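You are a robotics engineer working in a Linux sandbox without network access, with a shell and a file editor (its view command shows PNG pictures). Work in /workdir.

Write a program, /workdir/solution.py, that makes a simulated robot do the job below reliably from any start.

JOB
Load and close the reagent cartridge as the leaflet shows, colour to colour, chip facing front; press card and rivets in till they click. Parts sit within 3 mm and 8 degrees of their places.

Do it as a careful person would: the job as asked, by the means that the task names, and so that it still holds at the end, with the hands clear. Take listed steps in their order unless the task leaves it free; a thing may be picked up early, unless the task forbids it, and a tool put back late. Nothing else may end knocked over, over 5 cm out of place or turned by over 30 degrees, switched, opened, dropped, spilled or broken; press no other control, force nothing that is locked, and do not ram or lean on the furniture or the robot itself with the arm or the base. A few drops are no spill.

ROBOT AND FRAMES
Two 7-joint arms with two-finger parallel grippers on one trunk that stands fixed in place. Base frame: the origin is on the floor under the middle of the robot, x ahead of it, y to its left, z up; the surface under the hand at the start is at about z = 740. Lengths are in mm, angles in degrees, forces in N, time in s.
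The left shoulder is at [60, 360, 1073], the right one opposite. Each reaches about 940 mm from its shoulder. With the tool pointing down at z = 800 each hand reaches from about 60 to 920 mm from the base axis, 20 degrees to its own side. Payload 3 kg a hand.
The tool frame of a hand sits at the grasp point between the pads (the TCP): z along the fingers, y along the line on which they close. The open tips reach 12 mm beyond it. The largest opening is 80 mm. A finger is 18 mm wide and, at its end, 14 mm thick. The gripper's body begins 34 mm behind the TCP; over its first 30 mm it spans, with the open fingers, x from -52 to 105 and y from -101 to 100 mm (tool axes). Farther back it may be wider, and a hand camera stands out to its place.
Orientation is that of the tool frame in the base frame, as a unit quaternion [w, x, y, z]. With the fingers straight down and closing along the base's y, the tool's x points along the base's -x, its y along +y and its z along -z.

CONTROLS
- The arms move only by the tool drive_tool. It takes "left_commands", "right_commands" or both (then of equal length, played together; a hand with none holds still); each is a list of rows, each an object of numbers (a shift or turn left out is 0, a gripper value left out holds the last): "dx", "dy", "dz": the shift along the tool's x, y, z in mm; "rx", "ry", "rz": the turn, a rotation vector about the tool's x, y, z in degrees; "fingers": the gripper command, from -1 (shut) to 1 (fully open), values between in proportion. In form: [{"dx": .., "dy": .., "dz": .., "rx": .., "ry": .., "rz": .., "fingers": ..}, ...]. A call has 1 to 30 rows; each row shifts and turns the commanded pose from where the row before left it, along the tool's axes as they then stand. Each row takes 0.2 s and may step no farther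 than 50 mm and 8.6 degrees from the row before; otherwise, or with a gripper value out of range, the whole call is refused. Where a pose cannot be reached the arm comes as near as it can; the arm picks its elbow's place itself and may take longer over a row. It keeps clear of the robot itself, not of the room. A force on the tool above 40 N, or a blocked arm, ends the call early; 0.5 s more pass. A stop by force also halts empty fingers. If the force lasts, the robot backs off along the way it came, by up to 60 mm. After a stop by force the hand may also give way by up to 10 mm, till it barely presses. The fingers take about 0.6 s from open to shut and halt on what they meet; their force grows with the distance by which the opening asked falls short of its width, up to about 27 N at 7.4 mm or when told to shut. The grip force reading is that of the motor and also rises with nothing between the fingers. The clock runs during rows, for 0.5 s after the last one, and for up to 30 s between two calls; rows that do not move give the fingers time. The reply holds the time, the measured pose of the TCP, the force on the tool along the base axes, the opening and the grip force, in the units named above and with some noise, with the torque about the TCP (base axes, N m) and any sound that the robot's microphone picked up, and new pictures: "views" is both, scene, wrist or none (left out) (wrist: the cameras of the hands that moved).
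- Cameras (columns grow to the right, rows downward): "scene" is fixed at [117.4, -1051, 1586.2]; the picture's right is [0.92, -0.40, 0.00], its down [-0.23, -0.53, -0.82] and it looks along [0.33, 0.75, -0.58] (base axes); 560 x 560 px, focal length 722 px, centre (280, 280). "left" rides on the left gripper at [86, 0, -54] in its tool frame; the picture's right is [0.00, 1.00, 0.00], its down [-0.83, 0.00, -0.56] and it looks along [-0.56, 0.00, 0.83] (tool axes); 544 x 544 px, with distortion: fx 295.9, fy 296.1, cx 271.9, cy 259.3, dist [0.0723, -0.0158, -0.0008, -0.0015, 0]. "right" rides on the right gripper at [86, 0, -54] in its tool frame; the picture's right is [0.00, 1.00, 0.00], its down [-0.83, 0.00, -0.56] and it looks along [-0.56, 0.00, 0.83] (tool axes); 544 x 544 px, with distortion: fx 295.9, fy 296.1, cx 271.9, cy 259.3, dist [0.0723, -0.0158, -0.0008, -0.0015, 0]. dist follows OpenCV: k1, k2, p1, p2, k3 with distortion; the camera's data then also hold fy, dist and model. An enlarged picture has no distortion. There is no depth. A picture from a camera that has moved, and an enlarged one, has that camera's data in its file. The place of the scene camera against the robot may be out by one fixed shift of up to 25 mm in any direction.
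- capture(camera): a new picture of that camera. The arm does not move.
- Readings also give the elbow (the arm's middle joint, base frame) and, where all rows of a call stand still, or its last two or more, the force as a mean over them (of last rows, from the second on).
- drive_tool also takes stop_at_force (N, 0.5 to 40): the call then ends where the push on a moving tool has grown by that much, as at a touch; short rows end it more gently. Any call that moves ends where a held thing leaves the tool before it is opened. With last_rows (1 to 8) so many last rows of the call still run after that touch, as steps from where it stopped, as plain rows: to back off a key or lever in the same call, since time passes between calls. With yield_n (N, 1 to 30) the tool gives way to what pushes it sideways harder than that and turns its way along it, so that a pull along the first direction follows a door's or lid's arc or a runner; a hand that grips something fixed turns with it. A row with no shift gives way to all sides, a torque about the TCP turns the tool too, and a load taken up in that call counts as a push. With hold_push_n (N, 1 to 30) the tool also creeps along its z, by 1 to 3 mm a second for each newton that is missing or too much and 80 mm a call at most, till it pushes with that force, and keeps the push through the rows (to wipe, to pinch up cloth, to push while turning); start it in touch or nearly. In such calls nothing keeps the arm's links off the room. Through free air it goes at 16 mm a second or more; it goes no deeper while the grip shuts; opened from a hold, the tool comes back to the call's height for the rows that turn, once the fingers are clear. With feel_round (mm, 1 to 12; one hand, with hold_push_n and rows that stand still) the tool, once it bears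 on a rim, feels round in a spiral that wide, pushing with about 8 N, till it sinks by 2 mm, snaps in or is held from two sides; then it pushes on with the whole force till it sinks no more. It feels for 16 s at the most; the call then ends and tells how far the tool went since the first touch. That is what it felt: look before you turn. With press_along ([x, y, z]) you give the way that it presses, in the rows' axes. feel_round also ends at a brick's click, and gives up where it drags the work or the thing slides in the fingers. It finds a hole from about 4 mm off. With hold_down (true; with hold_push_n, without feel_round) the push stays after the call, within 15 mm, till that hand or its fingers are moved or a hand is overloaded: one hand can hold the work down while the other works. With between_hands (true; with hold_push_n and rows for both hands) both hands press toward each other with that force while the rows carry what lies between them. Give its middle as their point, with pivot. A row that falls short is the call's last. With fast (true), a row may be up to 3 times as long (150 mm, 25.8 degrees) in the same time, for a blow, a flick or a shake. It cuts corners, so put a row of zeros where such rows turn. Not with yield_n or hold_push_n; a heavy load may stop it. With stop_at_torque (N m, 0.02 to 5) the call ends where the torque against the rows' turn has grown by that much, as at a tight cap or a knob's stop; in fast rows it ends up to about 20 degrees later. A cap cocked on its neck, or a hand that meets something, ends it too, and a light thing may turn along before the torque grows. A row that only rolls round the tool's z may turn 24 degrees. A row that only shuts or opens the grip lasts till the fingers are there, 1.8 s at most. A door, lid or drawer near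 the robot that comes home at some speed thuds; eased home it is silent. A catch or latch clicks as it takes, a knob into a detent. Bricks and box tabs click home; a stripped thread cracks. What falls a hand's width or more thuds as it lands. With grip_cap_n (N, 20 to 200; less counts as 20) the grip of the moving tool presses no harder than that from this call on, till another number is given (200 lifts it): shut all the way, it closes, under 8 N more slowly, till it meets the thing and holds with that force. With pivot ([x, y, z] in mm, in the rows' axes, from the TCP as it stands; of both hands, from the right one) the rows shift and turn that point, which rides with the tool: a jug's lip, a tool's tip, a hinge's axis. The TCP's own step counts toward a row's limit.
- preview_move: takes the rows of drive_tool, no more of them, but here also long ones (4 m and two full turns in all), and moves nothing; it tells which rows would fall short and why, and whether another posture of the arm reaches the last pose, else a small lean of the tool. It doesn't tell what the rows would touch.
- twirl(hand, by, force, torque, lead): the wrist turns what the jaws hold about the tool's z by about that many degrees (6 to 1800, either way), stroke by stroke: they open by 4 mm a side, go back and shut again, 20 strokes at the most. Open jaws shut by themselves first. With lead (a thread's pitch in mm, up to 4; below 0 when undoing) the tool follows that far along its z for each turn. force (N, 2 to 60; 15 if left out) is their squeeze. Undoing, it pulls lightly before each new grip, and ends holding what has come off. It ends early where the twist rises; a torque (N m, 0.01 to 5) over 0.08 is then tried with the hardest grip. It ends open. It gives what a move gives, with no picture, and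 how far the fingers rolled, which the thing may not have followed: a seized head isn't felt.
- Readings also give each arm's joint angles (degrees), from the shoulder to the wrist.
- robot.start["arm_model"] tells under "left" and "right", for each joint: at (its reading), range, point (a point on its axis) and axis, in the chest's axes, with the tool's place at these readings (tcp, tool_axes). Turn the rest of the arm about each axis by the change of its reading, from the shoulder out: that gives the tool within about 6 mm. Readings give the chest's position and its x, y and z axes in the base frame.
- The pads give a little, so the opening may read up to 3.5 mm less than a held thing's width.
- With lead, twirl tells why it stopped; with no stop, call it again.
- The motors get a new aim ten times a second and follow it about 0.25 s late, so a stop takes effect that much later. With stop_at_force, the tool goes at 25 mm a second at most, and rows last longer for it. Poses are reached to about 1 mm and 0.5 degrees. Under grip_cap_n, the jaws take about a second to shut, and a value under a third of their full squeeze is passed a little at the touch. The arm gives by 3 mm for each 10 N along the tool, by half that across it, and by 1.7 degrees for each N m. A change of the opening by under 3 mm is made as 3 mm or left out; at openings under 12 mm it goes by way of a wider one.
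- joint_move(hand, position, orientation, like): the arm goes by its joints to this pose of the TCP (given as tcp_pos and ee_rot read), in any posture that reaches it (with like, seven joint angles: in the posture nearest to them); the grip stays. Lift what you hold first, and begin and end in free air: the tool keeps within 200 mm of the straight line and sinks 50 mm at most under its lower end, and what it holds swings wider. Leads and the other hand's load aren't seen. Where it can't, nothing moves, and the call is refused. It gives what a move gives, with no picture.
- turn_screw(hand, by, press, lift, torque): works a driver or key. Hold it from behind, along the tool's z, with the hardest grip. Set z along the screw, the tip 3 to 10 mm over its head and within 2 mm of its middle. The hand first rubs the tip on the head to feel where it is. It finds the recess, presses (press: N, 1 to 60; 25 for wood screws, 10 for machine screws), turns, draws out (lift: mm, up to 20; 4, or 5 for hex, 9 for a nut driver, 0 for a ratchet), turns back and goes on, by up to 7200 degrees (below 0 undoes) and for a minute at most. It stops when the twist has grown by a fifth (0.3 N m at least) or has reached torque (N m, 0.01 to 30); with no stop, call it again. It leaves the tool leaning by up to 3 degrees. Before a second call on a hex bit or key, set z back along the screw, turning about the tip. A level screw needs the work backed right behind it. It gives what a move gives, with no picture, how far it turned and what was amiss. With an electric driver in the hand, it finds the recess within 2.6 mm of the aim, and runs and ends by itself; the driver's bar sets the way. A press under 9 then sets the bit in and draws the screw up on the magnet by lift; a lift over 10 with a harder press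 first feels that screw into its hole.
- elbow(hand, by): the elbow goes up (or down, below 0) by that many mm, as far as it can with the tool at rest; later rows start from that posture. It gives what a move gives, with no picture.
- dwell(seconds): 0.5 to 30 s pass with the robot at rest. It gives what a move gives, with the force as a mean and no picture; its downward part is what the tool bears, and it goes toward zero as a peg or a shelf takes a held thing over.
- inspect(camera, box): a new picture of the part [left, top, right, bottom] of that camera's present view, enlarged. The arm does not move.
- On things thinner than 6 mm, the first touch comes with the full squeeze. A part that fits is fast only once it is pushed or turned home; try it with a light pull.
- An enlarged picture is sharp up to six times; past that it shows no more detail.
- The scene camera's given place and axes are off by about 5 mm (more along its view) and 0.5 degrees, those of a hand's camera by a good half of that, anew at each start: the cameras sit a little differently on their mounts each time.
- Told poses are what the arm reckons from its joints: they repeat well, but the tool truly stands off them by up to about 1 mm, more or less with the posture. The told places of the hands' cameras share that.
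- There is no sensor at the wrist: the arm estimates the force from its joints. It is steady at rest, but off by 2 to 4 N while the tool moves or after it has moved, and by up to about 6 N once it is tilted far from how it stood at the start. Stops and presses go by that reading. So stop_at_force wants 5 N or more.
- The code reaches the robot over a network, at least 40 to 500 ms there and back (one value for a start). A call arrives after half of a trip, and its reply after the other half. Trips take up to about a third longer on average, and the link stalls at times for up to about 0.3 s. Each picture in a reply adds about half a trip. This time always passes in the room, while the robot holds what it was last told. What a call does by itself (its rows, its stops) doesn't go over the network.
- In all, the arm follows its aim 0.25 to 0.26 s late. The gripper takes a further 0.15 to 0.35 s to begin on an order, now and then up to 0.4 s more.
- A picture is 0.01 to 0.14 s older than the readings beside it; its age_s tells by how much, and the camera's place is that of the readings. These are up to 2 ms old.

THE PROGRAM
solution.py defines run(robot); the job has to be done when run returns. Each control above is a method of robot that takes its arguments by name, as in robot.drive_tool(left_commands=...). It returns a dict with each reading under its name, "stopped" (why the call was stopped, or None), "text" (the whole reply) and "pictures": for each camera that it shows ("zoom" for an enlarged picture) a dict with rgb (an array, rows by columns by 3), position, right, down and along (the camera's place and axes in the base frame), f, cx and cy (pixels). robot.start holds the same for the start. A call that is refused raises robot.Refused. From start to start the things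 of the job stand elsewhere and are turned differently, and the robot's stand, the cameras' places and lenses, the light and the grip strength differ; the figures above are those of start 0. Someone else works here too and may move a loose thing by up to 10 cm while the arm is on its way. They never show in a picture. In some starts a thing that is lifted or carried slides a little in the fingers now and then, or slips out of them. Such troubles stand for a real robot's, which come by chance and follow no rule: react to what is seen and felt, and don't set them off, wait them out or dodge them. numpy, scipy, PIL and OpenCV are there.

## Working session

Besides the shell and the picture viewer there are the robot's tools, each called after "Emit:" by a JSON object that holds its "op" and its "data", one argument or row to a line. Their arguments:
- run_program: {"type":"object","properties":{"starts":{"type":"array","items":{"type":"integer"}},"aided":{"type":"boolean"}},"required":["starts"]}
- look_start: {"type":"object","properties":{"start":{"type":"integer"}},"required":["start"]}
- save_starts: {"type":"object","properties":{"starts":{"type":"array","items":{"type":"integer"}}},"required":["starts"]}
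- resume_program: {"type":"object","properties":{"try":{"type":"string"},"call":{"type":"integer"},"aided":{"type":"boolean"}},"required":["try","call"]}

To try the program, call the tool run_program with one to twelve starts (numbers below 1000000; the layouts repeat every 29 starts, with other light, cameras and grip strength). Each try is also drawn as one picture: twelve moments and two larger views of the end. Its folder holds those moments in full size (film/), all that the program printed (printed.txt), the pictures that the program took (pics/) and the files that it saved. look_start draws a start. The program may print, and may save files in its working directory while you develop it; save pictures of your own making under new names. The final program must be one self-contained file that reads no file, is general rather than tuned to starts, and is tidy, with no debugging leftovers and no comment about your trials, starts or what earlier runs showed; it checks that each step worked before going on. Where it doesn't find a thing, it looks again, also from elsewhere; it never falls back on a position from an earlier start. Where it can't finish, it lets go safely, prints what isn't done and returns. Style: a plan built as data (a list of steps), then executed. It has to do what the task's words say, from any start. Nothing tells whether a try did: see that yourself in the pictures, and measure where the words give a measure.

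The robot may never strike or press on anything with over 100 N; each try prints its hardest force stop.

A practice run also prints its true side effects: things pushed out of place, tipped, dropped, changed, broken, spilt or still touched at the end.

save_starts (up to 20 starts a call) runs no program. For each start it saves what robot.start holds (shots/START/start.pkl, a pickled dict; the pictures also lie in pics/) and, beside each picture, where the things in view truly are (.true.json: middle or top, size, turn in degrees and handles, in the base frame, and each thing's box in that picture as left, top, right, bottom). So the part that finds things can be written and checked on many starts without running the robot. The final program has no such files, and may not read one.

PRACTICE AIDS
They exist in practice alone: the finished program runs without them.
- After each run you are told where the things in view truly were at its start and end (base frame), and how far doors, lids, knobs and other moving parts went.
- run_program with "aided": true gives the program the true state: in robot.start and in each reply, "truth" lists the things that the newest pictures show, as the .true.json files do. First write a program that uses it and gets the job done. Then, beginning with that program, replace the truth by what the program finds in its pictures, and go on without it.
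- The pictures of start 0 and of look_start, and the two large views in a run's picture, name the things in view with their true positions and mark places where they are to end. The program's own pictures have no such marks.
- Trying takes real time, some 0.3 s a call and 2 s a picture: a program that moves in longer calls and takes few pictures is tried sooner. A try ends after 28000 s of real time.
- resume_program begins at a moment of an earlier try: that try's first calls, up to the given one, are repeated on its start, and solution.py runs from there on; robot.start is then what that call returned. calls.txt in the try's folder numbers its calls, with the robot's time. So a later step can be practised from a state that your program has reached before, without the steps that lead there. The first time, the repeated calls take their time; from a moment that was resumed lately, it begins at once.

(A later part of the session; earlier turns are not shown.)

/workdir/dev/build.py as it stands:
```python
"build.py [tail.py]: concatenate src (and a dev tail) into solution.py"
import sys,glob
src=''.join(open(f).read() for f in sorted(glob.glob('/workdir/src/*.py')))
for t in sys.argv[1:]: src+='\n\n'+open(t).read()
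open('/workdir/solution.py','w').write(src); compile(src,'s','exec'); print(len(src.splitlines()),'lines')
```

```bash
cd /workdir && grep -n "MOVE\|TROUBLE\|DRAG\|PRESS\|find_parts" runs/016_start14/trace.txt | cut -c1-210 | head -16; grep -A8 "MOVE red" runs/016_start14/trace.txt | cut -c1-260
```

```text
4:  72 find_parts 24 pics; [] doubt ['chip card']
6:  76 MOVE black tank left c0.9 grip 0 tilt 0 0 from [-221.9   72.8    0.1] t0.2 SEAT (312s)
13:  91 MOVE teal tank left c6.1 grip 3 tilt 19 70 from [-362.3  -35.7    6. ] t88.8 to [-440.1  -40.    -8.5] t0.0 (368s)
19: 112 find_parts 2 pics; [('teal tank', '[-440.7  -38.7  -10.6] t0.4')] doubt []
20: 112 MOVE teal tank left c0.9 grip 0 tilt 0 0 from [-440.7  -38.7   -7.8] t0.4 SEAT (448s)
27: 127 MOVE cream tank left c20.9 grip 15 tilt 1 0 from [-353.7   49.3    6.4] t89.9 to [-281.5   -7.5   13.7] t90.0 (504s)
33: 146 find_parts 2 pics; [('cream tank', '[-282.5  -12.6   11.5] t89.2')] doubt []
34: 146 MOVE cream tank left c4.9 grip 3 tilt 19 70 from [-282.5  -12.6   14.2] t89.2 to [-280.1   20.    -0.3] t0.0 (575s)
40: 168 find_parts 2 pics; [('cream tank', '[-268.7   19.7   -2.8] t0.3')] doubt []
41: 168 MOVE cream tank left c0.8 grip 0 tilt 0 0 from [-268.7   19.7    0.1] t0.3 SEAT (713s)
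48: 183 MOVE red vial right c1.0 grip 0 tilt 0 0 from [ 359.4 -139.3   -8. ] t0.1 SEAT (783s)
50: 196 aim TROUBLE the right arm cannot change its posture
51: 196 carry_out TROUBLE the right arm cannot change its posture
53: 204 find_parts 2 pics; [('red vial', '[ 359.1 -140.    -7.8] t0.1')] doubt []
54: 204 MOVE red vial right c0.6 grip 0 tilt 0 0 from [ 359.1 -140.    -8. ] t0.1 SEAT (870s)
56: 216 aim TROUBLE the right arm cannot change its posture
 183 MOVE red vial right c1.0 grip 0 tilt 0 0 from [ 359.4 -139.3   -8. ] t0.1 SEAT (783s)
 187    fit spot_check VIAL shown 1.00 q 0.94 [0.3 0.5 0.1] [-0.2 -0.   0.2]
 196 aim TROUBLE the right arm cannot change its posture
 196 carry_out TROUBLE the right arm cannot change its posture
 198    . ['recover'] {} [ 358.9 -138.9   41.6] F [-0.6, -2.2, 1.2] w 17.1 stopped in row 16 (right hand): the force on the tool changed by as much as was asked; the commanded pose now lies on the row's line, as far along as  
 204 find_parts 2 pics; [('red vial', '[ 359.1 -140.    -7.8] t0.1')] doubt []
 204 MOVE red vial right c0.6 grip 0 tilt 0 0 from [ 359.1 -140.    -8. ] t0.1 SEAT (870s)
 207    fit spot_check VIAL shown 1.00 q 0.95 [-0.   0.1  0. ] [-0.2 -0.  -0.1]
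 216 aim TROUBLE the right arm cannot change its posture
 216 carry_out TROUBLE the right arm cannot change its posture
 218    . ['recover'] {} [ 359.1 -141.3   41.8] F [-1.0, 0.5, 2.9] w 17.1 stopped in row 15 (right hand): the force on the tool changed by as much as was asked; the commanded pose now lies on the row's line, as far along as  
 224 find_parts 2 pics; [('red vial', '[ 359.1 -141.4   -7.4] t0.1')] doubt []
 224 MOVE red vial right c0.6 grip 0 tilt 0 0 from [ 359.1 -141.4   -8. ] t0.1 SEAT (946s)
 228    fit spot_check VIAL shown 1.00 q 0.95 [-0.1  0.2  0.2] [ 0.3  0.  -1.4]
 237 aim TROUBLE the right arm cannot change its posture
 237 carry_out TROUBLE the right arm cannot change its posture
 239    . ['recover'] {} [ 358.5 -140.9   41.8] F [0.7, -1.4, 1.0] w 17.1 stopped in row 16 (right hand): the force on the tool changed by as much as was asked; the commanded pose now lies on the row's line, as far along as  
 245 find_parts 2 pics; [('red vial', '[ 358.6 -141.2   -7.2] t0.0')] doubt []
 245 MOVE red vial right c0.6 grip 0 tilt 0 0 from [ 358.6 -141.2   -8. ] t0.0 SEAT (1031s)
 248    fit spot_check VIAL shown 1.00 q 0.96 [0.3 0.2 0.1] [-0.1  0.3 -1.1]
 258 aim TROUBLE the right arm cannot change its posture
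 258 carry_out TROUBLE the right arm cannot change its posture
 260    . ['recover'] {} [ 358.5 -138.8   41.9] F [-1.4, -0.7, 0.8] w 17.1 stopped in row 15 (right hand): the force on the tool changed by as much as was asked; the commanded pose now lies on the row's line, as far along as  
 266 find_parts 2 pics; [('red vial', '[ 358.8 -138.8   -7.8] t0.1')] doubt []
 266 MOVE red vial right c0.6 grip 0 tilt 0 0 from [ 358.8 -138.8   -8. ] t0.1 SEAT (1117s)
 269    fit spot_check VIAL shown 1.00 q 0.95 [0.2 0.1 0.2] [-0.3  0.  -0.2]
 278 aim TROUBLE the right arm cannot change its posture
 278 carry_out TROUBLE the right arm cannot change its posture
 280    . ['recover'] {} [ 357.1 -140.2   41.4] F [-0.8, -0.3, 0.6] w 17.1 stopped in row 16 (right hand): the force on the tool changed by as much as was asked; the commanded pose now lies on the row's line, as far along as  
 286 find_parts 2 pics; [('red vial', '[ 357.1 -140.4   -7.6] t0.1')] doubt []
 286 MOVE red vial right c0.6 grip 0 tilt 0 0 from [ 357.1 -140.4   -8. ] t0.1 SEAT (1189s)
 290    fit spot_check VIAL shown 1.00 q 0.94 [0.2 0.1 0. ] [ 0.3 -0.2 -1. ]
 299 aim TROUBLE the right arm cannot change its posture
 299 carry_out TROUBLE the right arm cannot change its posture
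 301    . ['recover'] {} [ 356.8 -139.9   41.5] F [-2.0, -1.1, 0.1] w 17.1 stopped in row 16 (right hand): the force on the tool changed by as much as was asked; the commanded pose now lies on the row's line, as far along as  
 307 find_parts 2 pics; [('red vial', '[ 356.2 -140.4   -7.3] t0.1')] doubt []
 307 MOVE red vial right c0.6 grip 0 tilt 0 0 from [ 356.2 -140.4   -8. ] t0.1 SEAT (1270s)
 310    fit spot_check VIAL shown 1.00 q 0.94 [-0.4  0.3 -0. ] [-0.1 -0.4 -0.3]
 319 aim TROUBLE the right arm cannot change its posture
 319 carry_out TROUBLE the right arm cannot change its posture
 321    . ['recover'] {} [ 356.1 -139.    41.3] F [-0.9, 0.1, -0.9] w 17.1 stopped in row 16 (right hand): the force on the tool changed by as much as was asked; the commanded pose now lies on the row's line, as far along as  
 327 find_parts 2 pics; [('red vial', '[ 355.8 -139.7   -7.4] t0.1')] doubt []
 327 MOVE red vial right c0.6 grip 0 tilt 0 0 from [ 355.8 -139.7   -8. ] t0.1 SEAT (1350s)
 331    fit spot_check VIAL shown 1.00 q 0.93 [0.3 0.3 0.1] [ 0.3 -0.  -1.3]
 340 aim TROUBLE the right arm cannot change its posture
 340 carry_out TROUBLE the right arm cannot change its posture
 342    . ['recover'] {} [ 355.8 -139.    41.2] F [1.3, 0.4, 0.0] w 17.1 stopped in row 16 (right hand): the force on the tool changed by as much as was asked; the commanded pose now lies on the row's line, as far along as  
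 348 find_parts 2 pics; [('red vial', '[ 355.3 -139.5   -7.6] t0.1')] doubt []
 348 MOVE red vial right c0.6 grip 0 tilt 0 0 from [ 355.3 -139.5   -8. ] t0.1 SEAT (1425s)
 351    fit spot_check VIAL shown 1.00 q 0.95 [-0.1  0.2  0.1] [-0.1  0.  -0.8]
 360 aim TROUBLE the right arm cannot change its posture
 360 carry_out TROUBLE the right arm cannot change its posture
 362    . ['recover'] {} [ 353.2 -141.2   41.5] F [-1.3, 1.3, 2.0] w 17.1 stopped in row 15 (right hand): the force on the tool changed by as much as was asked; the commanded pose now lies on the row's line, as far along as  
 368 find_parts 2 pics; [('red vial', '[ 353.3 -141.    -7.4] t0.1')] doubt []
 368 MOVE red vial right c0.6 grip 0 tilt 0 0 from [ 353.3 -141.    -8. ] t0.1 SEAT (1498s)
 371    fit spot_check VIAL shown 1.00 q 0.93 [-0.   0.1 -0.1] [-0.  -0.3  0.2]
 380 aim TROUBLE the right arm cannot change its posture
 380 carry_out TROUBLE the right arm cannot change its posture
 382    . ['recover'] {} [ 352.9 -140.3   41. ] F [-1.0, 0.5, 2.4] w 17.1 stopped in row 16 (right hand): the force on the tool changed by as much as was asked; the commanded pose now lies on the row's line, as far along as  
 388 find_parts 2 pics; [('red vial', '[ 354.4 -141.    -7.3] t0.1')] doubt []
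 388 MOVE red vial right c0.6 grip 0 tilt 0 0 from [ 354.4 -141.    -8. ] t0.1 SEAT (1575s)
 392    fit spot_check VIAL shown 1.00 q 0.94 [0.1 0.  0. ] [ 0.3 -0.1 -0.8]
 401 aim TROUBLE the right arm cannot change its posture
 401 carry_out TROUBLE the right arm cannot change its posture
 403    . ['recover'] {} [ 354.8 -140.    41.8] F [-0.4, -1.3, 3.0] w 17.1 stopped in row 16 (right hand): the force on the tool changed by as much as was asked; the commanded pose now lies on the row's line, as far along as  
 409 find_parts 2 pics; [('red vial', '[ 354.9 -140.2   -7.4] t0.1')] doubt []
 409 MOVE red vial right c0.6 grip 0 tilt 0 0 from [ 354.9 -140.2   -8. ] t0.1 SEAT (1645s)
 412    fit spot_check VIAL shown 1.00 q 0.94 [0.3 0.3 0.2] [-0.3 -0.  -0.8]
 421 aim TROUBLE the right arm cannot change its posture
 421 carry_out TROUBLE the right arm cannot change its posture
 423    . ['recover'] {} [ 355.5 -140.6   41.6] F [-1.7, -0.5, 1.7] w 17.1 stopped in row 16 (right hand): the force on the tool changed by as much as was asked; the commanded pose now lies on the row's line, as far along as  
 429 find_parts 2 pics; [('red vial', '[ 355.3 -140.6   -7.7] t0.1')] doubt []
 429 MOVE red vial right c0.6 grip 0 tilt 0 0 from [ 355.3 -140.6   -8. ] t0.1 SEAT (1725s)
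 432    fit spot_check VIAL shown 1.00 q 0.95 [0.  0.3 0.1] [-0.2 -0.  -1.1]
 441 aim TROUBLE the right arm cannot change its posture
 441 carry_out TROUBLE the right arm cannot change its posture
 443    . ['recover'] {} [ 355.7 -140.2   41.8] F [-0.8, 0.7, 2.1] w 17.1 stopped in row 16 (right hand): the force on the tool changed by as much as was asked; the commanded pose now lies on the row's line, as far along as  
 449 find_parts 2 pics; [('red vial', '[ 355.1 -140.9   -6.9] t0.0')] doubt []
 449 MOVE red vial right c0.6 grip 0 tilt 0 0 from [ 355.1 -140.9   -8. ] t0.0 SEAT (1805s)
 452    fit spot_check VIAL shown 1.00 q 0.95 [0.4 0.4 0. ] [-0.1 -0.1 -0.2]
 461 aim TROUBLE the right arm cannot change its posture
 461 carry_out TROUBLE the right arm cannot change its posture
 463    . ['recover'] {} [ 355.4 -139.3   41.2] F [-1.2, 0.7, 0.7] w 17.1 stopped in row 16 (right hand): the force on the tool changed by as much as was asked; the commanded pose now lies on the row's line, as far along as  
 469 find_parts 2 pics; [('red vial', '[ 356.6 -140.9   -7.4] t0.1')] doubt []
 469 MOVE red vial right c0.6 grip 0 tilt 0 0 from [ 356.6 -140.9   -8. ] t0.1 SEAT (1879s)
 472    fit spot_check VIAL shown 1.00 q 0.92 [ 0.1  0.1 -0. ] [ 0.  -0.4  0.5]
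 481 aim TROUBLE the right arm cannot change its posture
 481 carry_out TROUBLE the right arm cannot change its posture
 483    . ['recover'] {} [ 355.4 -141.8   41.7] F [-1.2, 0.9, 1.6] w 17.1 stopped in row 16 (right hand): the force on the tool changed by as much as was asked; the commanded pose now lies on the row's line, as far along as  
 489 find_parts 2 pics; [('red vial', '[ 356.  -141.6   -7.3] t0.2')] doubt []
 489 MOVE red vial right c0.6 grip 0 tilt 0 0 from [ 356.  -141.6   -8. ] t0.2 SEAT (1955s)
 492    fit spot_check VIAL shown 1.00 q 0.95 [-0.2  0.2 -0.1] [-0.2 -0.5 -0.1]
 501 aim TROUBLE the right arm cannot change its posture
 501 carry_out TROUBLE the right arm cannot change its posture
 503    . ['recover'] {} [ 354.4 -141.    42. ] F [0.1, -2.8, 3.1] w 17.1 stopped in row 15 (right hand): the force on the tool changed by as much as was asked; the commanded pose now lies on the row's line, as far along as  
 509 find_parts 2 pics; [('red vial', '[ 354.1 -141.5   -7.4] t0.2')] doubt []
 509 MOVE red vial right c0.5 grip 0 tilt 0 0 from [ 354.1 -141.5   -8. ] t0.2 SEAT (2029s)
 512    fit spot_check VIAL shown 1.00 q 0.95 [0.2 0.4 0.1] [-0.1 -0.  -1. ]
 521 aim TROUBLE the right arm cannot change its posture
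 521 carry_out TROUBLE the right arm cannot change its posture
 523    . ['recover'] {} [ 352.8 -142.5   41. ] F [-0.4, -1.4, 1.9] w 17.1 stopped in row 16 (right hand): the force on the tool changed by as much as was asked; the commanded pose now lies on the row's line, as far along as  
 529 find_parts 2 pics; [('red vial', '[ 352.8 -143.2   -7.5] t0.2')] doubt []
 529 MOVE red vial right c0.6 grip 0 tilt 0 0 from [ 352.8 -143.2   -8. ] t0.2 SEAT (2103s)
 532    fit spot_check VIAL shown 1.00 q 0.96 [-0.1  0.5  0.1] [-0.1 -0.  -0.6]
 541 aim TROUBLE the right arm cannot change its posture
 541 carry_out TROUBLE the right arm cannot change its posture
 543    . ['recover'] {} [ 352.7 -143.3   41.4] F [-0.3, -1.4, 2.6] w 17.1 stopped in row 16 (right hand): the force on the tool changed by as much as was asked; the commanded pose now lies on the row's line, as far along as  
 549 find_parts 2 pics; [('red vial', '[ 352.9 -144.1   -7.5] t0.2')] doubt []
 549 MOVE red vial right c0.5 grip 0 tilt 0 0 from [ 352.9 -144.1   -8. ] t0.2 SEAT (2179s)
 552    fit spot_check VIAL shown 1.00 q 0.94 [-0.2  0.3 -0. ] [-0.1 -0.   0.2]
 561 aim TROUBLE the right arm cannot change its posture
 561 carry_out TROUBLE the right arm cannot change its posture
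 563    . ['recover'] {} [ 352.8 -144.    41.2] F [-1.7, 1.0, 2.0] w 17.1 stopped in row 16 (right hand): the force on the tool changed by as much as was asked; the commanded pose now lies on the row's line, as far along as  
 569 find_parts 2 pics; [('red vial', '[ 354.1 -145.4   -7.8] t0.1')] doubt []
 569 MOVE red vial right c0.6 grip 0 tilt 0 0 from [ 354.1 -145.4   -8. ] t0.1 SEAT (2249s)
 573    fit spot_check VIAL shown 1.00 q 0.94 [ 0.2 -0.3  0.1] [ 0.3 -0.  -1. ]
 582 aim TROUBLE the right arm cannot change its posture
 582 carry_out TROUBLE the right arm cannot change its posture
 584    . ['recover'] {} [ 352.9 -146.2   41.3] F [-1.4, -0.7, 1.8] w 17.1 stopped in row 15 (right hand): the force on the tool changed by as much as was asked; the commanded pose now lies on the row's line, as far along as  
 590 find_parts 2 pics; [('red vial', '[ 354.  -145.2   -7.2] t0.1')] doubt []
 590 MOVE red vial right c0.6 grip 0 tilt 0 0 from [ 354.  -145.2   -8. ] t0.1 SEAT (2326s)
 593    fit spot_check VIAL shown 1.00 q 0.94 [-0.   0.5 -0. ] [-0.2 -0.1 -0.1]
 602 aim TROUBLE the right arm cannot change its posture
 602 carry_out TROUBLE the right arm cannot change its posture
 604    . ['recover'] {} [ 353.5 -143.7   41.7] F [-2.7, -1.7, 1.5] w 17.1 stopped in row 16 (right hand): the force on the tool changed by as much as was asked; the commanded pose now lies on the row's line, as far along as  
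 610 find_parts 2 pics; [('red vial', '[ 354.2 -144.9   -7.1] t0.2')] doubt []
 610 MOVE red vial right c0.5 grip 0 tilt 0 0 from [ 354.2 -144.9   -8. ] t0.2 SEAT (2405s)
 613    fit spot_check VIAL shown 1.00 q 0.95 [0.  0.4 0.1] [-0.2 -0.  -0.7]
 622 aim TROUBLE the right arm cannot change its posture
 622 carry_out TROUBLE the right arm cannot change its posture
 624    . ['recover'] {} [ 353.9 -146.4   41.1] F [-1.3, -1.5, 2.4] w 17.1 stopped in row 16 (right hand): the force on the tool changed by as much as was asked; the commanded pose now lies on the row's line, as far along as  
```

```bash
cd /workdir && sed -n '95,114p;135,144p' runs/016_start1/trace.txt | cut -c1-150; echo; ls runs/016_start14; sed -n '189,197p' runs/016_start14/calls.txt | cut -c1-200; for s in 0 2; do grep -A11 "MOVE chip" runs/016_start$s/trace.txt | cut -c1-130; done
```

```text
 277 MOVE chip card left c0.9 grip 0 tilt 1 0 from [-265.5  -96.2   -0. ] t0.7 SEAT (1057s)
 281    fit spot_check CARD shown 0.57 q 0.93 [ 0.6 -0.1 -0. ] [-0.2  0.  -0. ]
 287    grip card  [ 0.5 -0.2  0.3] [0.3 0.3 0. ] q 0.71
 287    fit measure_seat CARTRIDGE shown 0.23 q 0.84 [-0.1 -0.8  0. ] [-0. -0. -0.]
 289    . ['lower'] {} [-42.9 -38.4  64.7] F [0.5, -0.2, 1.4] w 3.4 stopped in row 21 (left hand): the force on the tool changed by as much as was ask
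 290    . ['lower'] {'hold_push_n': 10.0, 'feel_round': 4} [-42.6 -39.2  54.2] F [0.5, -0.4, 0.5] w 3.4 stopped in row 2 (left hand): it sank and bear
 290    lower True err [-0.5 -0.  -4.7] w 3.4
 291    . ['push_in'] {'hold_push_n': 16.0} [-42.6 -38.4  54.3] F [-6.2, 4.7, 15.7] w 3.6  
 292    . ['push_in'] {'hold_push_n': 24.0} [-42.3 -38.1  54.2] F [-6.5, 5.5, 23.6] w 3.6  
 293    . ['push_in'] {'hold_push_n': 30.0} [-41.4 -37.8  50.7] F [-9.3, 4.3, 29.4] w 3.6  
 298    fit spot_check CARD shown 0.86 q 0.92 [-0.1  1.2  0. ] [-0.7 -0.  -0.4]
 298    misfit [0.8 4.5 0.7]
 298 PRESS chip card
 301    fit spot_check CARD shown 0.86 q 0.92 [0.1 0.2 0.4] [0.  0.  0.2]
 304    . ['push_in'] {'hold_push_n': 16.0} [-42.1 -35.5  67.4] F [-1.4, 2.5, 16.2] w 0.0  
 305    . ['push_in'] {'hold_push_n': 24.0} [-42.3 -33.9  67.2] F [-1.6, 2.8, 24.1] w 0.0  
 306    . ['push_in'] {'hold_push_n': 30.0} [-42.1 -33.2  66.7] F [-1.6, 3.1, 30.7] w 0.0  
 310    fit spot_check CARD shown 0.86 q 0.89 [0.  0.4 0.8] [-0.6  0.   0.1]
 310    misfit [0.8 5.7 1.3] False
 310 PRESS chip card
 346 MOVE chip card left c0.7 grip 0 tilt 1 0 from [-43.6 -38.   28.9] t1.1 SEAT (1315s)
 349    fit spot_check CARD shown 0.91 q 0.89 [-0.2 -0.1  0. ] [ 0.   0.  -0.1]
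 355    grip card NONE [0. 0. 0.] [0. 0. 0.] q 0.39 0.45 0.46 0.40 0.43 0.46 0.38 0.36 0.42 0.27
 355    replan c0.1 SEAT
 357    grip card NONE [0. 0. 0.] [0. 0. 0.] q 0.41 0.50 0.46 0.38 0.37 0.43 0.33 0.36 0.42 0.27
 357    replan c0.1 SEAT
 359    grip card NONE [0. 0. 0.] [0. 0. 0.] q 0.40 0.44 0.44 0.36 0.34 0.45 0.31 0.37 0.41 0.29
 359    replan c4.1 [-265.  -95.   -0.] t0.0
 360    . ['aim'] {} [-170.7  -71.   125.5] F [0.4, -0.2, -0.8] w 0.0 stopped in row 7 (left hand): the held thing left the tool; the commanded pose i
 360 aim TROUBLE the left hand did not get to its place (stopped in row 7 (left hand): the held thing left the tool; the commanded pose is now the mea

calls.txt
film
film.png
fits.pkl
pics
printed.txt
solution.py
trace.txt
189 509.2 s drive_tool
190 511.3 s drive_tool
191 512.8 s drive_tool
192 517.0 s drive_tool
193 518.2 s drive_tool
194 519.2 s drive_tool
195 520.3 s drive_tool
196 525.2 s drive_tool
197 529.2 s drive_tool
 242 MOVE chip card right c0.5 grip 1 tilt 0 0 from [-264.7  -94.    -0. ] t0.3 SEAT (964s)
 250    fit spot_check CARD shown 0.86 q 0.93 [-0.6 -0.3  0. ] [-0.  -0.   0.2]
 256    grip card  [-0.4  0.  -0.2] [ 0.1 -0.2  0.1] q 0.76
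 256    fit measure_seat CARTRIDGE shown 0.08 q 0.83 [ 0.5 -0.4 -0.2] [-0.  -0.  -0.1]
 259    . ['lower'] {'hold_push_n': 10.0, 'feel_round': 4} [-44.6 -37.6  55.9] F [-2.6, -1.9, 0.2] w 3.7 stopped in row 2 (right h
 259    lower True err [-3.5  0.8 -2.1] w 3.7
 260    . ['push_in'] {'hold_push_n': 16.0} [-44.5 -36.8  51.8] F [-7.7, -5.5, 15.5] w 3.7  snap
 265    fit spot_check CARD shown 0.84 q 0.93 [-0.1  0.7  2.9] [-0.8 -0.1  0.1]
 265    misfit [0.5 2.7 0.8]
 265 PRESS chip card
 268    fit spot_check CARD shown 0.57 q 0.95 [ 0.  -0.1 -0.1] [-0.4 -0.1  0.2]
 273    fit spot_check CARD shown 0.55 q 0.91 [-0.3  0.1  1.9] [-0.1 -0.1  0.1]
 293 MOVE chip card right c0.5 grip 1 tilt 0 0 from [-266.3  -94.2   -0. ] t0.2 SEAT (1044s)
 301    fit spot_check CARD shown 0.86 q 0.93 [ 0.8 -0.2  0. ] [ 0.  -0.  -0.1]
 307    grip card  [0.5 0.  0.4] [-0.1  0.2  0.1] q 0.71
 307    fit measure_seat CARTRIDGE shown 0.08 q 0.66 [-0.8  0.6 -0. ] [ 0. -0.  0.]
 309    lower True err [-0.1  0.2  0.9] w 3.5
 310    . ['push_in'] {'hold_push_n': 16.0} [-43.7 -36.6  53.9] F [-6.9, -3.8, 15.4] w 3.5  snap
 315    fit spot_check CARD shown 0.82 q 0.90 [ 0.   0.7 -0.4] [-0. -0. -0.]
 315    misfit [ 1.6 -0.4  0. ]
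 315 MOVE library tube right c1.5 grip 0 tilt 0 0 from [-178.4 -118.2    0. ] t0.1 SEAT (1116s)
 318    fit spot_check TUBE shown 0.90 q 0.91 [0.7 0.4 0.1] [0.  0.  0.1]
 325    grip tube  [0.3 0.1 0.2] [-0.4  0.5 -0. ] q 0.69
 325    fit measure_seat CARTRIDGE shown 0.28 q 0.91 [-0.3  1.  -0.1] [-0.   0.   0.1]
```

```bash
cd /workdir && sed -n '100p' runs/016_start1/trace.txt | cut -c90-400; grep -A5 "MOVE chip" runs/016_start0/trace.txt | sed -n 5p | cut -c90-400; ls runs/016_start1/pics | sed -n '1,3p;66,80p' | tr '\n' ' '; cat dev/fv.py; grep -A14 "MOVE library" runs/016_start0/trace.txt | cut -c1-200
```

```text
.4, 0.5] w 3.4 stopped in row 2 (left hand): it sank and bears again, or is held from two sides; the commanded pose is now the measured one snap
1.9, 0.2] w 3.7 stopped in row 2 (right hand): it sank and bears again, or is held from two sides; the commanded pose is now the measured one 
000_left.json 000_left.png 000_right.json 088_zoom.png 090_zoom.json 090_zoom.png 093_zoom.json 093_zoom.png 096_zoom.json 096_zoom.png 098_zoom.json 098_zoom.png 102_zoom.json 102_zoom.png 109_zoom.json 109_zoom.png 115_zoom.json 115_zoom.png "fv.py run n[:ctx] ... -> tmp/a.png"
exec(open('/workdir/dev/lib.py').read())
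F=load_fits(sys.argv[1]); ims=[]
for a in sys.argv[2:]:
    n,_,c=a.partition(':'); ims.append(fit_view([e for e in F if e['n']==int(n) and c in e['ctx']][0],int(os.environ.get('SZ',440))))
C=min(4,len(ims)); ims+=[0*ims[0]]*(-len(ims)%C)
cv2.imwrite('/workdir/tmp/a.png',np.vstack([np.hstack(ims[i:i+C]) for i in range(0,len(ims),C)])[...,::-1])
 273 MOVE library tube right c1.5 grip 0 tilt 1 0 from [-179.5  -94.1    2. ] t0.6 SEAT (1107s)
 276    fit spot_check TUBE shown 0.77 q 0.91 [-0.6 -0.4  0. ] [-0.1  0.   0.1]
 282    grip tube  [-0.2 -0.1 -0.2] [0.2 0.3 0. ] q 0.78
 282    fit measure_seat CARTRIDGE shown 0.07 q 0.96 [-0.6  0.1  0. ] [-0. -0. -0.]
 284    lower True err [0.  0.4 0.4] w 12.6
 288    fit spot_check TUBE shown 0.71 q 0.91 [ 0.  -0.3  0.6] [-0.1  0.  -0. ]
 288    misfit [0.6 0.6 0.1]
 294 inspect [ 0.2 -0.6  0.9] [ 0.7 -0.6  0.5] [0.7 0.2 1.4] [0.4 0.6 0.8] [0.8 0.3 1.4] [0.6 0.7 1. ] [0.9 0.6 0.9] [0.1 0.7 0.5] [0.6 0.5 1. ] [0.6 0.6 0.9] [0.6 0.7 0.9] [ 0.4 -0.2  1.5] [0.3 0.5 0
 294 MOVE cover right c2.1 grip 1 tilt 0 0 from [   0.6 -141.8    0. ] t0.1 SEAT (1179s)
 297    fit spot_check COVER shown 0.67 q 0.96 [-0.5  0.1  0.3] [-0.1 -0.1  0.2]
 303    grip cover  [-1.1 -0.1  1. ] [ 0.   0.1 -0.1] q 0.78
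 303    fit measure_seat CARTRIDGE shown 0.00 q 0.00 [0. 0. 0.] [0. 0. 0.]
 305    lower True err [-0.2  1.   0.5] w 13.7
 309    fit spot_check COVER shown 0.65 q 0.87 [-0.2  0.3 -0.1] [-0.1 -0.1  0. ]
 309    misfit [ 0.3 -0.1  0.1]
```

```bash
cd /workdir && python3 dev/fv.py 016_start1 287:measure_seat 298 310
```

```text
(no output)
```

View /workdir/tmp/a.png

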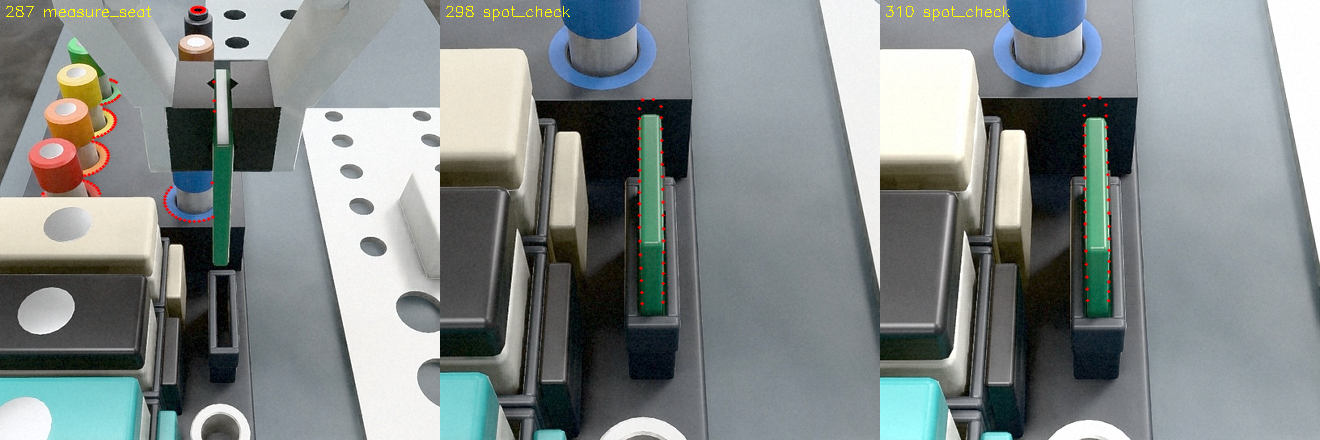

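```bash
cd /workdir && cp solution.py tmp/sol016.py && cat > solution.py <<'E'
def run(robot):
    print(robot.start['text'][:1100])
    r=robot.preview_move(right_commands=[{'dz':-49}]*4); print(r['text'][:700])
E
```

```text
(no output)
```

Emit:
{"op": "resume_program", "data": {
  "try": "016_start14",
  "call": 192
}}

```text
start 14: the program ran to its end; ended at 518 s after 1 calls; force stops 0; side effects: reagents red is still touched; picture: runs/017_start14/film.png
truly, at the start (base frame, mm): red reagent vial middle [589.0, -370.0, 767.0], turned 35.0 degrees; orange reagent vial middle [716.0, -238.0, 775.0], turned -120.0 degrees; yellow reagent vial middle [785.0, -202.0, 775.0], turned -83.0 degrees; green reagent vial middle [694.0, -409.0, 767.0], turned -94.0 degrees; blue reagent vial middle [623.0, -190.0, 777.0], turned -87.0 degrees; purple reagent vial middle [635.0, -357.0, 767.0], turned -174.0 degrees; pink reagent vial middle [768.0, -370.0, 748.0], turned -170.0 degrees; brown reagent vial middle [727.0, -177.0, 775.0], turned 150.0 degrees; teal buffer tank middle [670.0, 381.0, 754.0], turned -162.0 degrees; black buffer tank middle [772.0, 222.0, 775.0], turned -75.0 degrees; cream buffer tank middle [755.0, 376.0, 754.0], turned 62.0 degrees; white pooled library tube middle [608.0, 171.0, 772.0], turned -87.0 degrees; cartridge cover middle [569.0, -11.0, 760.0], turned -87.0 degrees; green chip card middle [604.0, 256.0, 766.0], turned -87.0 degrees; push rivet middle [546.0, 372.0, 748.0], turned -175.0 degrees; push rivet middle [560.0, 289.0, 757.0], turned 124.0 degrees
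truly, at the end (base frame, mm): red reagent vial middle [729.0, -35.0, 852.0], turned 116.0 degrees; orange reagent vial middle [716.0, -238.0, 775.0], turned -120.0 degrees; yellow reagent vial middle [785.0, -202.0, 775.0], turned -83.0 degrees; green reagent vial middle [694.0, -409.0, 767.0], turned -94.0 degrees; blue reagent vial middle [623.0, -190.0, 777.0], turned -87.0 degrees; purple reagent vial middle [635.0, -357.0, 767.0], turned -174.0 degrees; pink reagent vial middle [768.0, -370.0, 748.0], turned -170.0 degrees; brown reagent vial middle [727.0, -177.0, 775.0], turned 150.0 degrees; teal buffer tank middle [720.0, 90.0, 780.0], turned -87.0 degrees; black buffer tank middle [722.0, 57.0, 780.0], turned -88.0 degrees; cream buffer tank middle [724.0, 22.0, 780.0], turned 93.0 degrees; white pooled library tube middle [608.0, 171.0, 772.0], turned -87.0 degrees; cartridge cover middle [569.0, -11.0, 760.0], turned -87.0 degrees; green chip card middle [604.0, 256.0, 766.0], turned -87.0 degrees; push rivet middle [546.0, 372.0, 748.0], turned -175.0 degrees; push rivet middle [560.0, 289.0, 757.0], turned 124.0 degrees
clock: 517.0
left_tcp_pos: [339.3, 518.7, 1060.8]
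left_ee_rot: [0.0, 0.263, 0.965, 0.001]
left_force: [0.6, 0.9, 0.0]
left_wrist_torque: [-0.17, 0.05, 0.04]
left_grip_width: 63.8
left_gripper_force: 0.0
left_joint angles: [-11.6, -43.2, -16.8, 157.6, -12.7, 64.9, -49.1]
left_elbow: [-100.0, 351.1, 1356.9]
right_tcp_pos: [729.2, -34.5, 874.2]
right_ee_rot: [0.0, 0.783, -0.622, 0.0]
right_force: [-0.3, -1.3, -0.8]
right_wrist_torque: [0.27, -0.22, -0.01]
right_grip_width: 17.1
right_gripper_force: 19.7
right_joint angles: [163.8, -86.5, -93.2, 70.6, -85.7, 88.1, -48.8]
right_elbow: [386.1, -369.0, 1088.0]
right hand out of reach, approached as far as the arm can: row 15 (row 15: joint 1 at its end (1 is at the shoulder); short by 22.0 mm and 5.0 degrees)
right joints allow a turn about the tool's z of: [160.0, -160.0]
chest position: [0.2, -0.1, 1073.0]
chest axes: [[1.0, 0.0, -0.0001], [0.0, 1.0, 0.0], [0.0001, 0.0, 1.0]]
right hand would fall short: row 1, 2, 3, 4 (row 1: joint 1 at its end (1 is at the shoulder); short by 8.0 mm and 0.0 degrees; another posture of the arm reaches the last pose)
```

```bash
cd /workdir && cat > tests/elbow.py <<'E'
def run(robot):
    np.set_printoptions(precision=0,suppress=True,linewidth=200)
    def show(t,r): print(t,r['clock'],np.array(r['right_joint angles']),r['right_tcp_pos'],r['right_elbow'][2],[l for l in r['text'].split('\n') if ': [' not in l and '_' not in l][1:])
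    show('start',robot.start)
    r=robot.start
    for k in range(2): r=robot.elbow(hand='right',by=400); show('elbow',r)
    r=robot.drive_tool(right_commands=[{'dz':-40}]*3); show('up',r)
    for like in ([-25,40,0,80,0,60,0],[25,40,0,80,0,60,0]):
        try: r=robot.joint_move(hand='right',position=r['right_tcp_pos'],orientation=r['right_ee_rot'],like=like); show('jm',r)
        except robot.Refused as e: print(e)
    for by in (-30,100,-60,100): r=robot.elbow(hand='right',by=by); show('elbow %d'%by,r)
E
python3 dev/build.py tests/elbow.py
```

```text
1909 lines
```

Emit:
{"op": "resume_program", "data": {
  "try": "016_start14",
  "call": 192
}}

```text
start 14: the program ran to its end; ended at 526 s after 9 calls; force stops 0; side effects: reagents red is still touched; picture: runs/018_start14/film.png
truly, at the start (base frame, mm): red reagent vial middle [589.0, -370.0, 767.0], turned 35.0 degrees; orange reagent vial middle [716.0, -238.0, 775.0], turned -120.0 degrees; yellow reagent vial middle [785.0, -202.0, 775.0], turned -83.0 degrees; green reagent vial middle [694.0, -409.0, 767.0], turned -94.0 degrees; blue reagent vial middle [623.0, -190.0, 777.0], turned -87.0 degrees; purple reagent vial middle [635.0, -357.0, 767.0], turned -174.0 degrees; pink reagent vial middle [768.0, -370.0, 748.0], turned -170.0 degrees; brown reagent vial middle [727.0, -177.0, 775.0], turned 150.0 degrees; teal buffer tank middle [670.0, 381.0, 754.0], turned -162.0 degrees; black buffer tank middle [772.0, 222.0, 775.0], turned -75.0 degrees; cream buffer tank middle [755.0, 376.0, 754.0], turned 62.0 degrees; white pooled library tube middle [608.0, 171.0, 772.0], turned -87.0 degrees; cartridge cover middle [569.0, -11.0, 760.0], turned -87.0 degrees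; green chip card middle [604.0, 256.0, 766.0], turned -87.0 degrees; push rivet middle [546.0, 372.0, 748.0], turned -175.0 degrees; push rivet middle [560.0, 289.0, 757.0], turned 124.0 degrees
truly, at the end (base frame, mm): red reagent vial middle [730.0, -37.0, 894.0], turned 116.0 degrees; orange reagent vial middle [716.0, -238.0, 775.0], turned -120.0 degrees; yellow reagent vial middle [785.0, -202.0, 775.0], turned -83.0 degrees; green reagent vial middle [694.0, -409.0, 767.0], turned -94.0 degrees; blue reagent vial middle [623.0, -190.0, 777.0], turned -87.0 degrees; purple reagent vial middle [635.0, -357.0, 767.0], turned -174.0 degrees; pink reagent vial middle [768.0, -370.0, 748.0], turned -170.0 degrees; brown reagent vial middle [727.0, -177.0, 775.0], turned 150.0 degrees; teal buffer tank middle [720.0, 90.0, 780.0], turned -87.0 degrees; black buffer tank middle [722.0, 57.0, 780.0], turned -88.0 degrees; cream buffer tank middle [724.0, 22.0, 780.0], turned 93.0 degrees; white pooled library tube middle [608.0, 171.0, 772.0], turned -87.0 degrees; cartridge cover middle [569.0, -11.0, 760.0], turned -87.0 degrees; green chip card middle [604.0, 256.0, 766.0], turned -87.0 degrees; push rivet middle [546.0, 372.0, 748.0], turned -175.0 degrees; push rivet middle [560.0, 289.0, 757.0], turned 124.0 degrees
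start 517.0 [164. -86. -93.  71. -86.  88. -49.] [729.2, -34.5, 874.2] 1088.0 ['right hand out of reach, approached as far as the arm can: row 15 (row 15: joint 1 at its end (1 is at the shoulder); short by 22.0 mm and 5.0 degrees)']
elbow 518.1 [164. -86. -93.  71. -86.  88. -49.] [729.3, -34.7, 874.6] 1087.9 ['right hand out of reach, approached as far as the arm can: row 1']
elbow 519.3 [164. -86. -93.  71. -86.  88. -49.] [729.3, -34.7, 874.5] 1087.9 ['right hand out of reach, approached as far as the arm can: row 1']
up 520.5 [164. -83. -91.  70. -83.  91. -49.] [729.4, -36.1, 916.3] 1107.0 ['right hand out of reach, approached as far as the arm can: row 2 (row 2: joint 1 at its end (1 is at the shoulder); short by 39.0 mm and 0.0 degrees)']
it found no way there; nothing moved
it found no way there; nothing moved
elbow -30 522.5 [164. -85. -90.  70. -85.  92. -49.] [729.4, -36.2, 916.1] 1102.1 ['right hand out of reach, approached as far as the arm can: row 1']
elbow 100 523.8 [164. -84. -91.  70. -83.  91. -49.] [729.4, -36.2, 916.0] 1107.3 ['right hand out of reach, approached as far as the arm can: row 1']
elbow -60 525.0 [164. -85. -90.  70. -85.  92. -49.] [729.4, -36.2, 916.1] 1101.9 ['right hand out of reach, approached as far as the arm can: row 1']
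elbow 100 526.2 [164. -83. -92.  70. -83.  91. -49.] [729.9, -36.5, 916.2] 1108.1 ['right hand out of reach, approached as far as the arm can: row 1']
```

```bash
cd /workdir && for s in 0 2; do sed -n '/MOVE cover/,$p' runs/016_start$s/trace.txt | grep "push_in\|lower T\|lower F\|misfit\|inspect\|grip riv" | cut -c1-118; done | sed 's/  */ /g' | head -48; python3 - <<'E'
import cv2,numpy as np
ims=[cv2.resize(cv2.imread(f'/workdir/shots/{s}/pics/000_scene.png'),(400,400)) for s in (0,8,11)]
cv2.imwrite('/workdir/tmp/a.png',np.hstack(ims))
E
```

```text
 305 lower True err [-0.2 1. 0.5] w 13.7
 309 misfit [ 0.3 -0.1 0.1]
 319 grip rivet [-1.2 0. -0.9] [-0. -0. -0.] q 0.77
 321 lower True err [-0. -0.1 0.2] w 15.9
 325 misfit [0.9 1.2 0.1]
 332 . ['push_in'] {'hold_push_n': 16.0} [121. -28.2 89. ] F [-6.8, -3.6, 16.0] w 0.0 snap
 336 misfit [ 0.3 -0. 0.8] True
 347 grip rivet [0.2 0. 0. ] [-0. 0.2 -0. ] q 0.86
 349 lower True err [-0.1 -0.2 -0.3] w 15.9
 365 grip rivet [0.5 0. 0.3] [ 0. -0.1 0. ] q 0.80
 367 lower True err [-0.2 -0.2 0.1] w 16.3
 371 misfit [1. 1.8 0.1]
 378 . ['push_in'] {'hold_push_n': 16.0} [-121. -38.3 90.4] F [-4.6, 4.1, 16.2] w 0.0 
 379 . ['push_in'] {'hold_push_n': 24.0} [-121.2 -38.6 89.4] F [-8.4, 6.4, 24.4] w 0.0 snap
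 383 misfit [1.3 0.4 0.8] True
 393 grip rivet [0.4 0. 0.1] [-0. 0. 0.] q 0.76
 395 lower True err [ 0.3 0.1 -0.1] w 16.3
 411 grip rivet [0.2 0. 0. ] [ 0. -0.2 0. ] q 0.85
 413 lower True err [-0.1 0.1 0.1] w 15.9
 417 misfit [2.1 2. 0.2]
 424 . ['push_in'] {'hold_push_n': 16.0} [-119.2 42.1 89.5] F [-6.1, 3.5, 15.9] w 0.0 snap
 428 misfit [2.4 0.4 0.7] True
 437 grip rivet [0.4 0.1 0.3] [-0.2 0.1 0.1] q 0.83
 439 lower True err [ 0.4 -0. 0.4] w 24.4
 456 grip rivet [-0.1 -0. -0. ] [-0. 0.1 -0. ] q 0.74
 459 lower True err [ 0.6 0.1 -2.5] w 16.3
 463 misfit [1. 1.2 0.1]
 470 . ['push_in'] {'hold_push_n': 16.0} [121.9 28.5 89.8] F [-5.0, -2.3, 15.9] w 0.4 
 471 . ['push_in'] {'hold_push_n': 24.0} [121.8 29.2 89. ] F [-8.1, -2.7, 23.7] w 0.4 snap
 475 misfit [ 0.8 -0.2 0.9] True
 481 fit inspect_seats CARTRIDGE shown 0.00 q 0.00 [0. 0. 0.] [0. 0. 0.]
 481 inspect [1.6 0.2 0.2] [ 1.4 -0.9 0.5] [ 1.6 -0.6 0.7] [ 1.1 -0.3 0.7] [ 1.3 -0.6 0.6]
 348 lower True err [-0.3 0.3 0.1] w 13.8
 352 misfit [ 0.2 -0. 0.3]
 362 grip rivet [ 0.1 -0. -0.2] [ 0. 0.2 -0. ] q 0.74
 365 lower True err [ 1.1 -3. -2.5] w 16.0
 369 misfit [3.5 0.6 0.8]
 378 grip rivet [0.3 0. 0.5] [-0.2 0.2 0. ] q 0.71
 381 lower True err [ 1.1 -4.1 -6.7] w 16.2
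 385 misfit [2.1 1.6 0.9]
 391 . ['push_in'] {'hold_push_n': 16.0} [121.9 26.4 90. ] F [-3.7, -1.3, 15.3] w 0.0 
 392 . ['push_in'] {'hold_push_n': 24.0} [122.1 26.9 88.8] F [-6.4, -0.7, 23.4] w 0.0 snap
 396 misfit [ 2. -0.8 0.5] True
 406 grip rivet [-0.6 -0. -0.6] [ 0. -0.2 -0. ] q 0.74
 408 lower True err [0.2 0.2 0.7] w 16.1
 424 grip rivet [ 0.8 -0. 0.3] [ 0. 0.1 -0. ] q 0.80
 426 lower True err [-0.2 -0. 0. ] w 15.8
 430 misfit [0.8 1.8 0.3]
```

View /workdir/tmp/a.png

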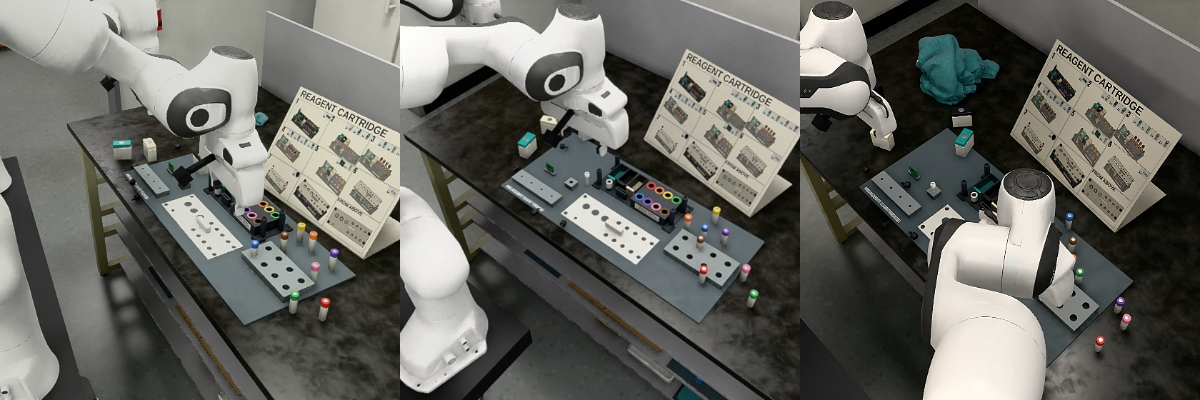

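```bash
cd /workdir && awk '$1>=353 && $1<=392' runs/016_start2/trace.txt | sed 's/  */ /g; s/stopped in row//; s/the commanded.*one//' | cut -c1-190; tail -2 runs/016_start2/trace.txt | cut -c1-150; grep "MOVE.*rivet" runs/016_start0/trace.txt | cut -c1-150
```

```text
 355 fit spot_check RIVET shown 1.00 q 0.69 [0. 1.3 0.1] [ 0. 0.1 -4.5]
 362 grip rivet [ 0.1 -0. -0.2] [ 0. 0.2 -0. ] q 0.74
 362 HOOK ERROR ValueError('need at least one array to concatenate')
 364 . ['lower'] {} [128.8 29.7 85.4] F [-2.9, 0.9, 2.9] w 16.0  7 (right hand): the force on the tool changed by as much as was asked; the commanded pose now lies on the row's line, as far 
 365 . ['lower'] {'hold_push_n': 10.0, 'feel_round': 4} [130. 26.5 76.8] F [-0.5, 1.1, 2.1] w 16.0  2 (right hand): it sank and bears again, or is held from two sides;  
 365 lower True err [ 1.1 -3. -2.5] w 16.0
 369 fit spot_check RIVET shown 1.00 q 0.98 [ 1. -2.7 -3.3] [ 0.7 0.4 -0. ]
 369 misfit [3.5 0.6 0.8]
 369 MOVE back right rivet right c0.9 grip 0 tilt 1 0 from [122.5 25.1 52.5] t0.9 SEAT (1364s)
 372 fit spot_check RIVET shown 0.94 q 0.92 [-0.7 0.9 0.2] [-0.3 -0.2 -0.8]
 378 grip rivet [0.3 0. 0.5] [-0.2 0.2 0. ] q 0.71
 378 HOOK ERROR ValueError('need at least one array to concatenate')
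 380 . ['lower'] {} [120.6 27.8 90.8] F [-1.3, -1.6, 1.2] w 16.1  8 (right hand): the force on the tool changed by as much as was asked; the commanded pose now lies on the row's line, as far
 381 . ['lower'] {'hold_push_n': 10.0, 'feel_round': 4} [122. 23.7 76.8] F [0.4, 0.2, 1.3] w 16.2  2 (right hand): it sank and bears again, or is held from two sides;  
 381 lower True err [ 1.1 -4.1 -6.7] w 16.2
 385 fit spot_check RIVET shown 0.93 q 0.87 [ 1.3 -1.7 -2.4] [0.7 0.5 0.1]
 385 misfit [2.1 1.6 0.9]
 385 PRESS back right rivet
 388 fit spot_check RIVET shown 0.93 q 0.91 [ 0. -0.6 -0.6] [ 0.1 -0.5 0.1]
 391 . ['push_in'] {'hold_push_n': 16.0} [121.9 26.4 90. ] F [-3.7, -1.3, 15.3] w 0.0 
 392 . ['push_in'] {'hold_push_n': 24.0} [122.1 26.9 88.8] F [-6.4, -0.7, 23.4] w 0.0 snap
 541    fit inspect_seats CARTRIDGE shown 0.00 q 0.00 [0. 0. 0.] [0. 0. 0.]
 541 inspect [0.6 0.2 0.5] [ 0.7 -1.4  0.7] [ 0.6 -0.9  1.2] [ 1.5 -0.8  0.3] [ 1.9 -1.5  0.4]
 309 MOVE front right rivet right c1.9 grip 4 tilt 20 70 from [-279.  -212.6    8.5] t90.1 SEAT (1228s)
 336 MOVE front left rivet left c8.5 grip 14 tilt 19 20 from [-415.8  -10.3    0.3] t89.4 to [  69.1 -151.3    8.3] t90.0 (1334s)
 355 MOVE front left rivet left c1.7 grip 4 tilt 20 70 from [  71.6 -153.5    8.3] t89.7 SEAT (1421s)
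 383 MOVE back left rivet left c9.1 grip 13 tilt 0 0 from [-191.  -254.     0.3] t89.8 to [  69.1 -151.3    8.3] t90.0 (1532s)
 401 MOVE back left rivet left c1.7 grip 4 tilt 20 70 from [  70.1 -151.2    8.3] t89.6 SEAT (1602s)
 428 MOVE back right rivet left c9.2 grip 21 tilt 1 0 from [-356.6 -160.3    0.2] t88.9 to [ -71.2 -185.2    8.5] t90.0 (1701s)
 445 MOVE back right rivet right c2.1 grip 4 tilt 20 70 from [ -70.2 -186.     8.6] t90.3 SEAT (1768s)
```

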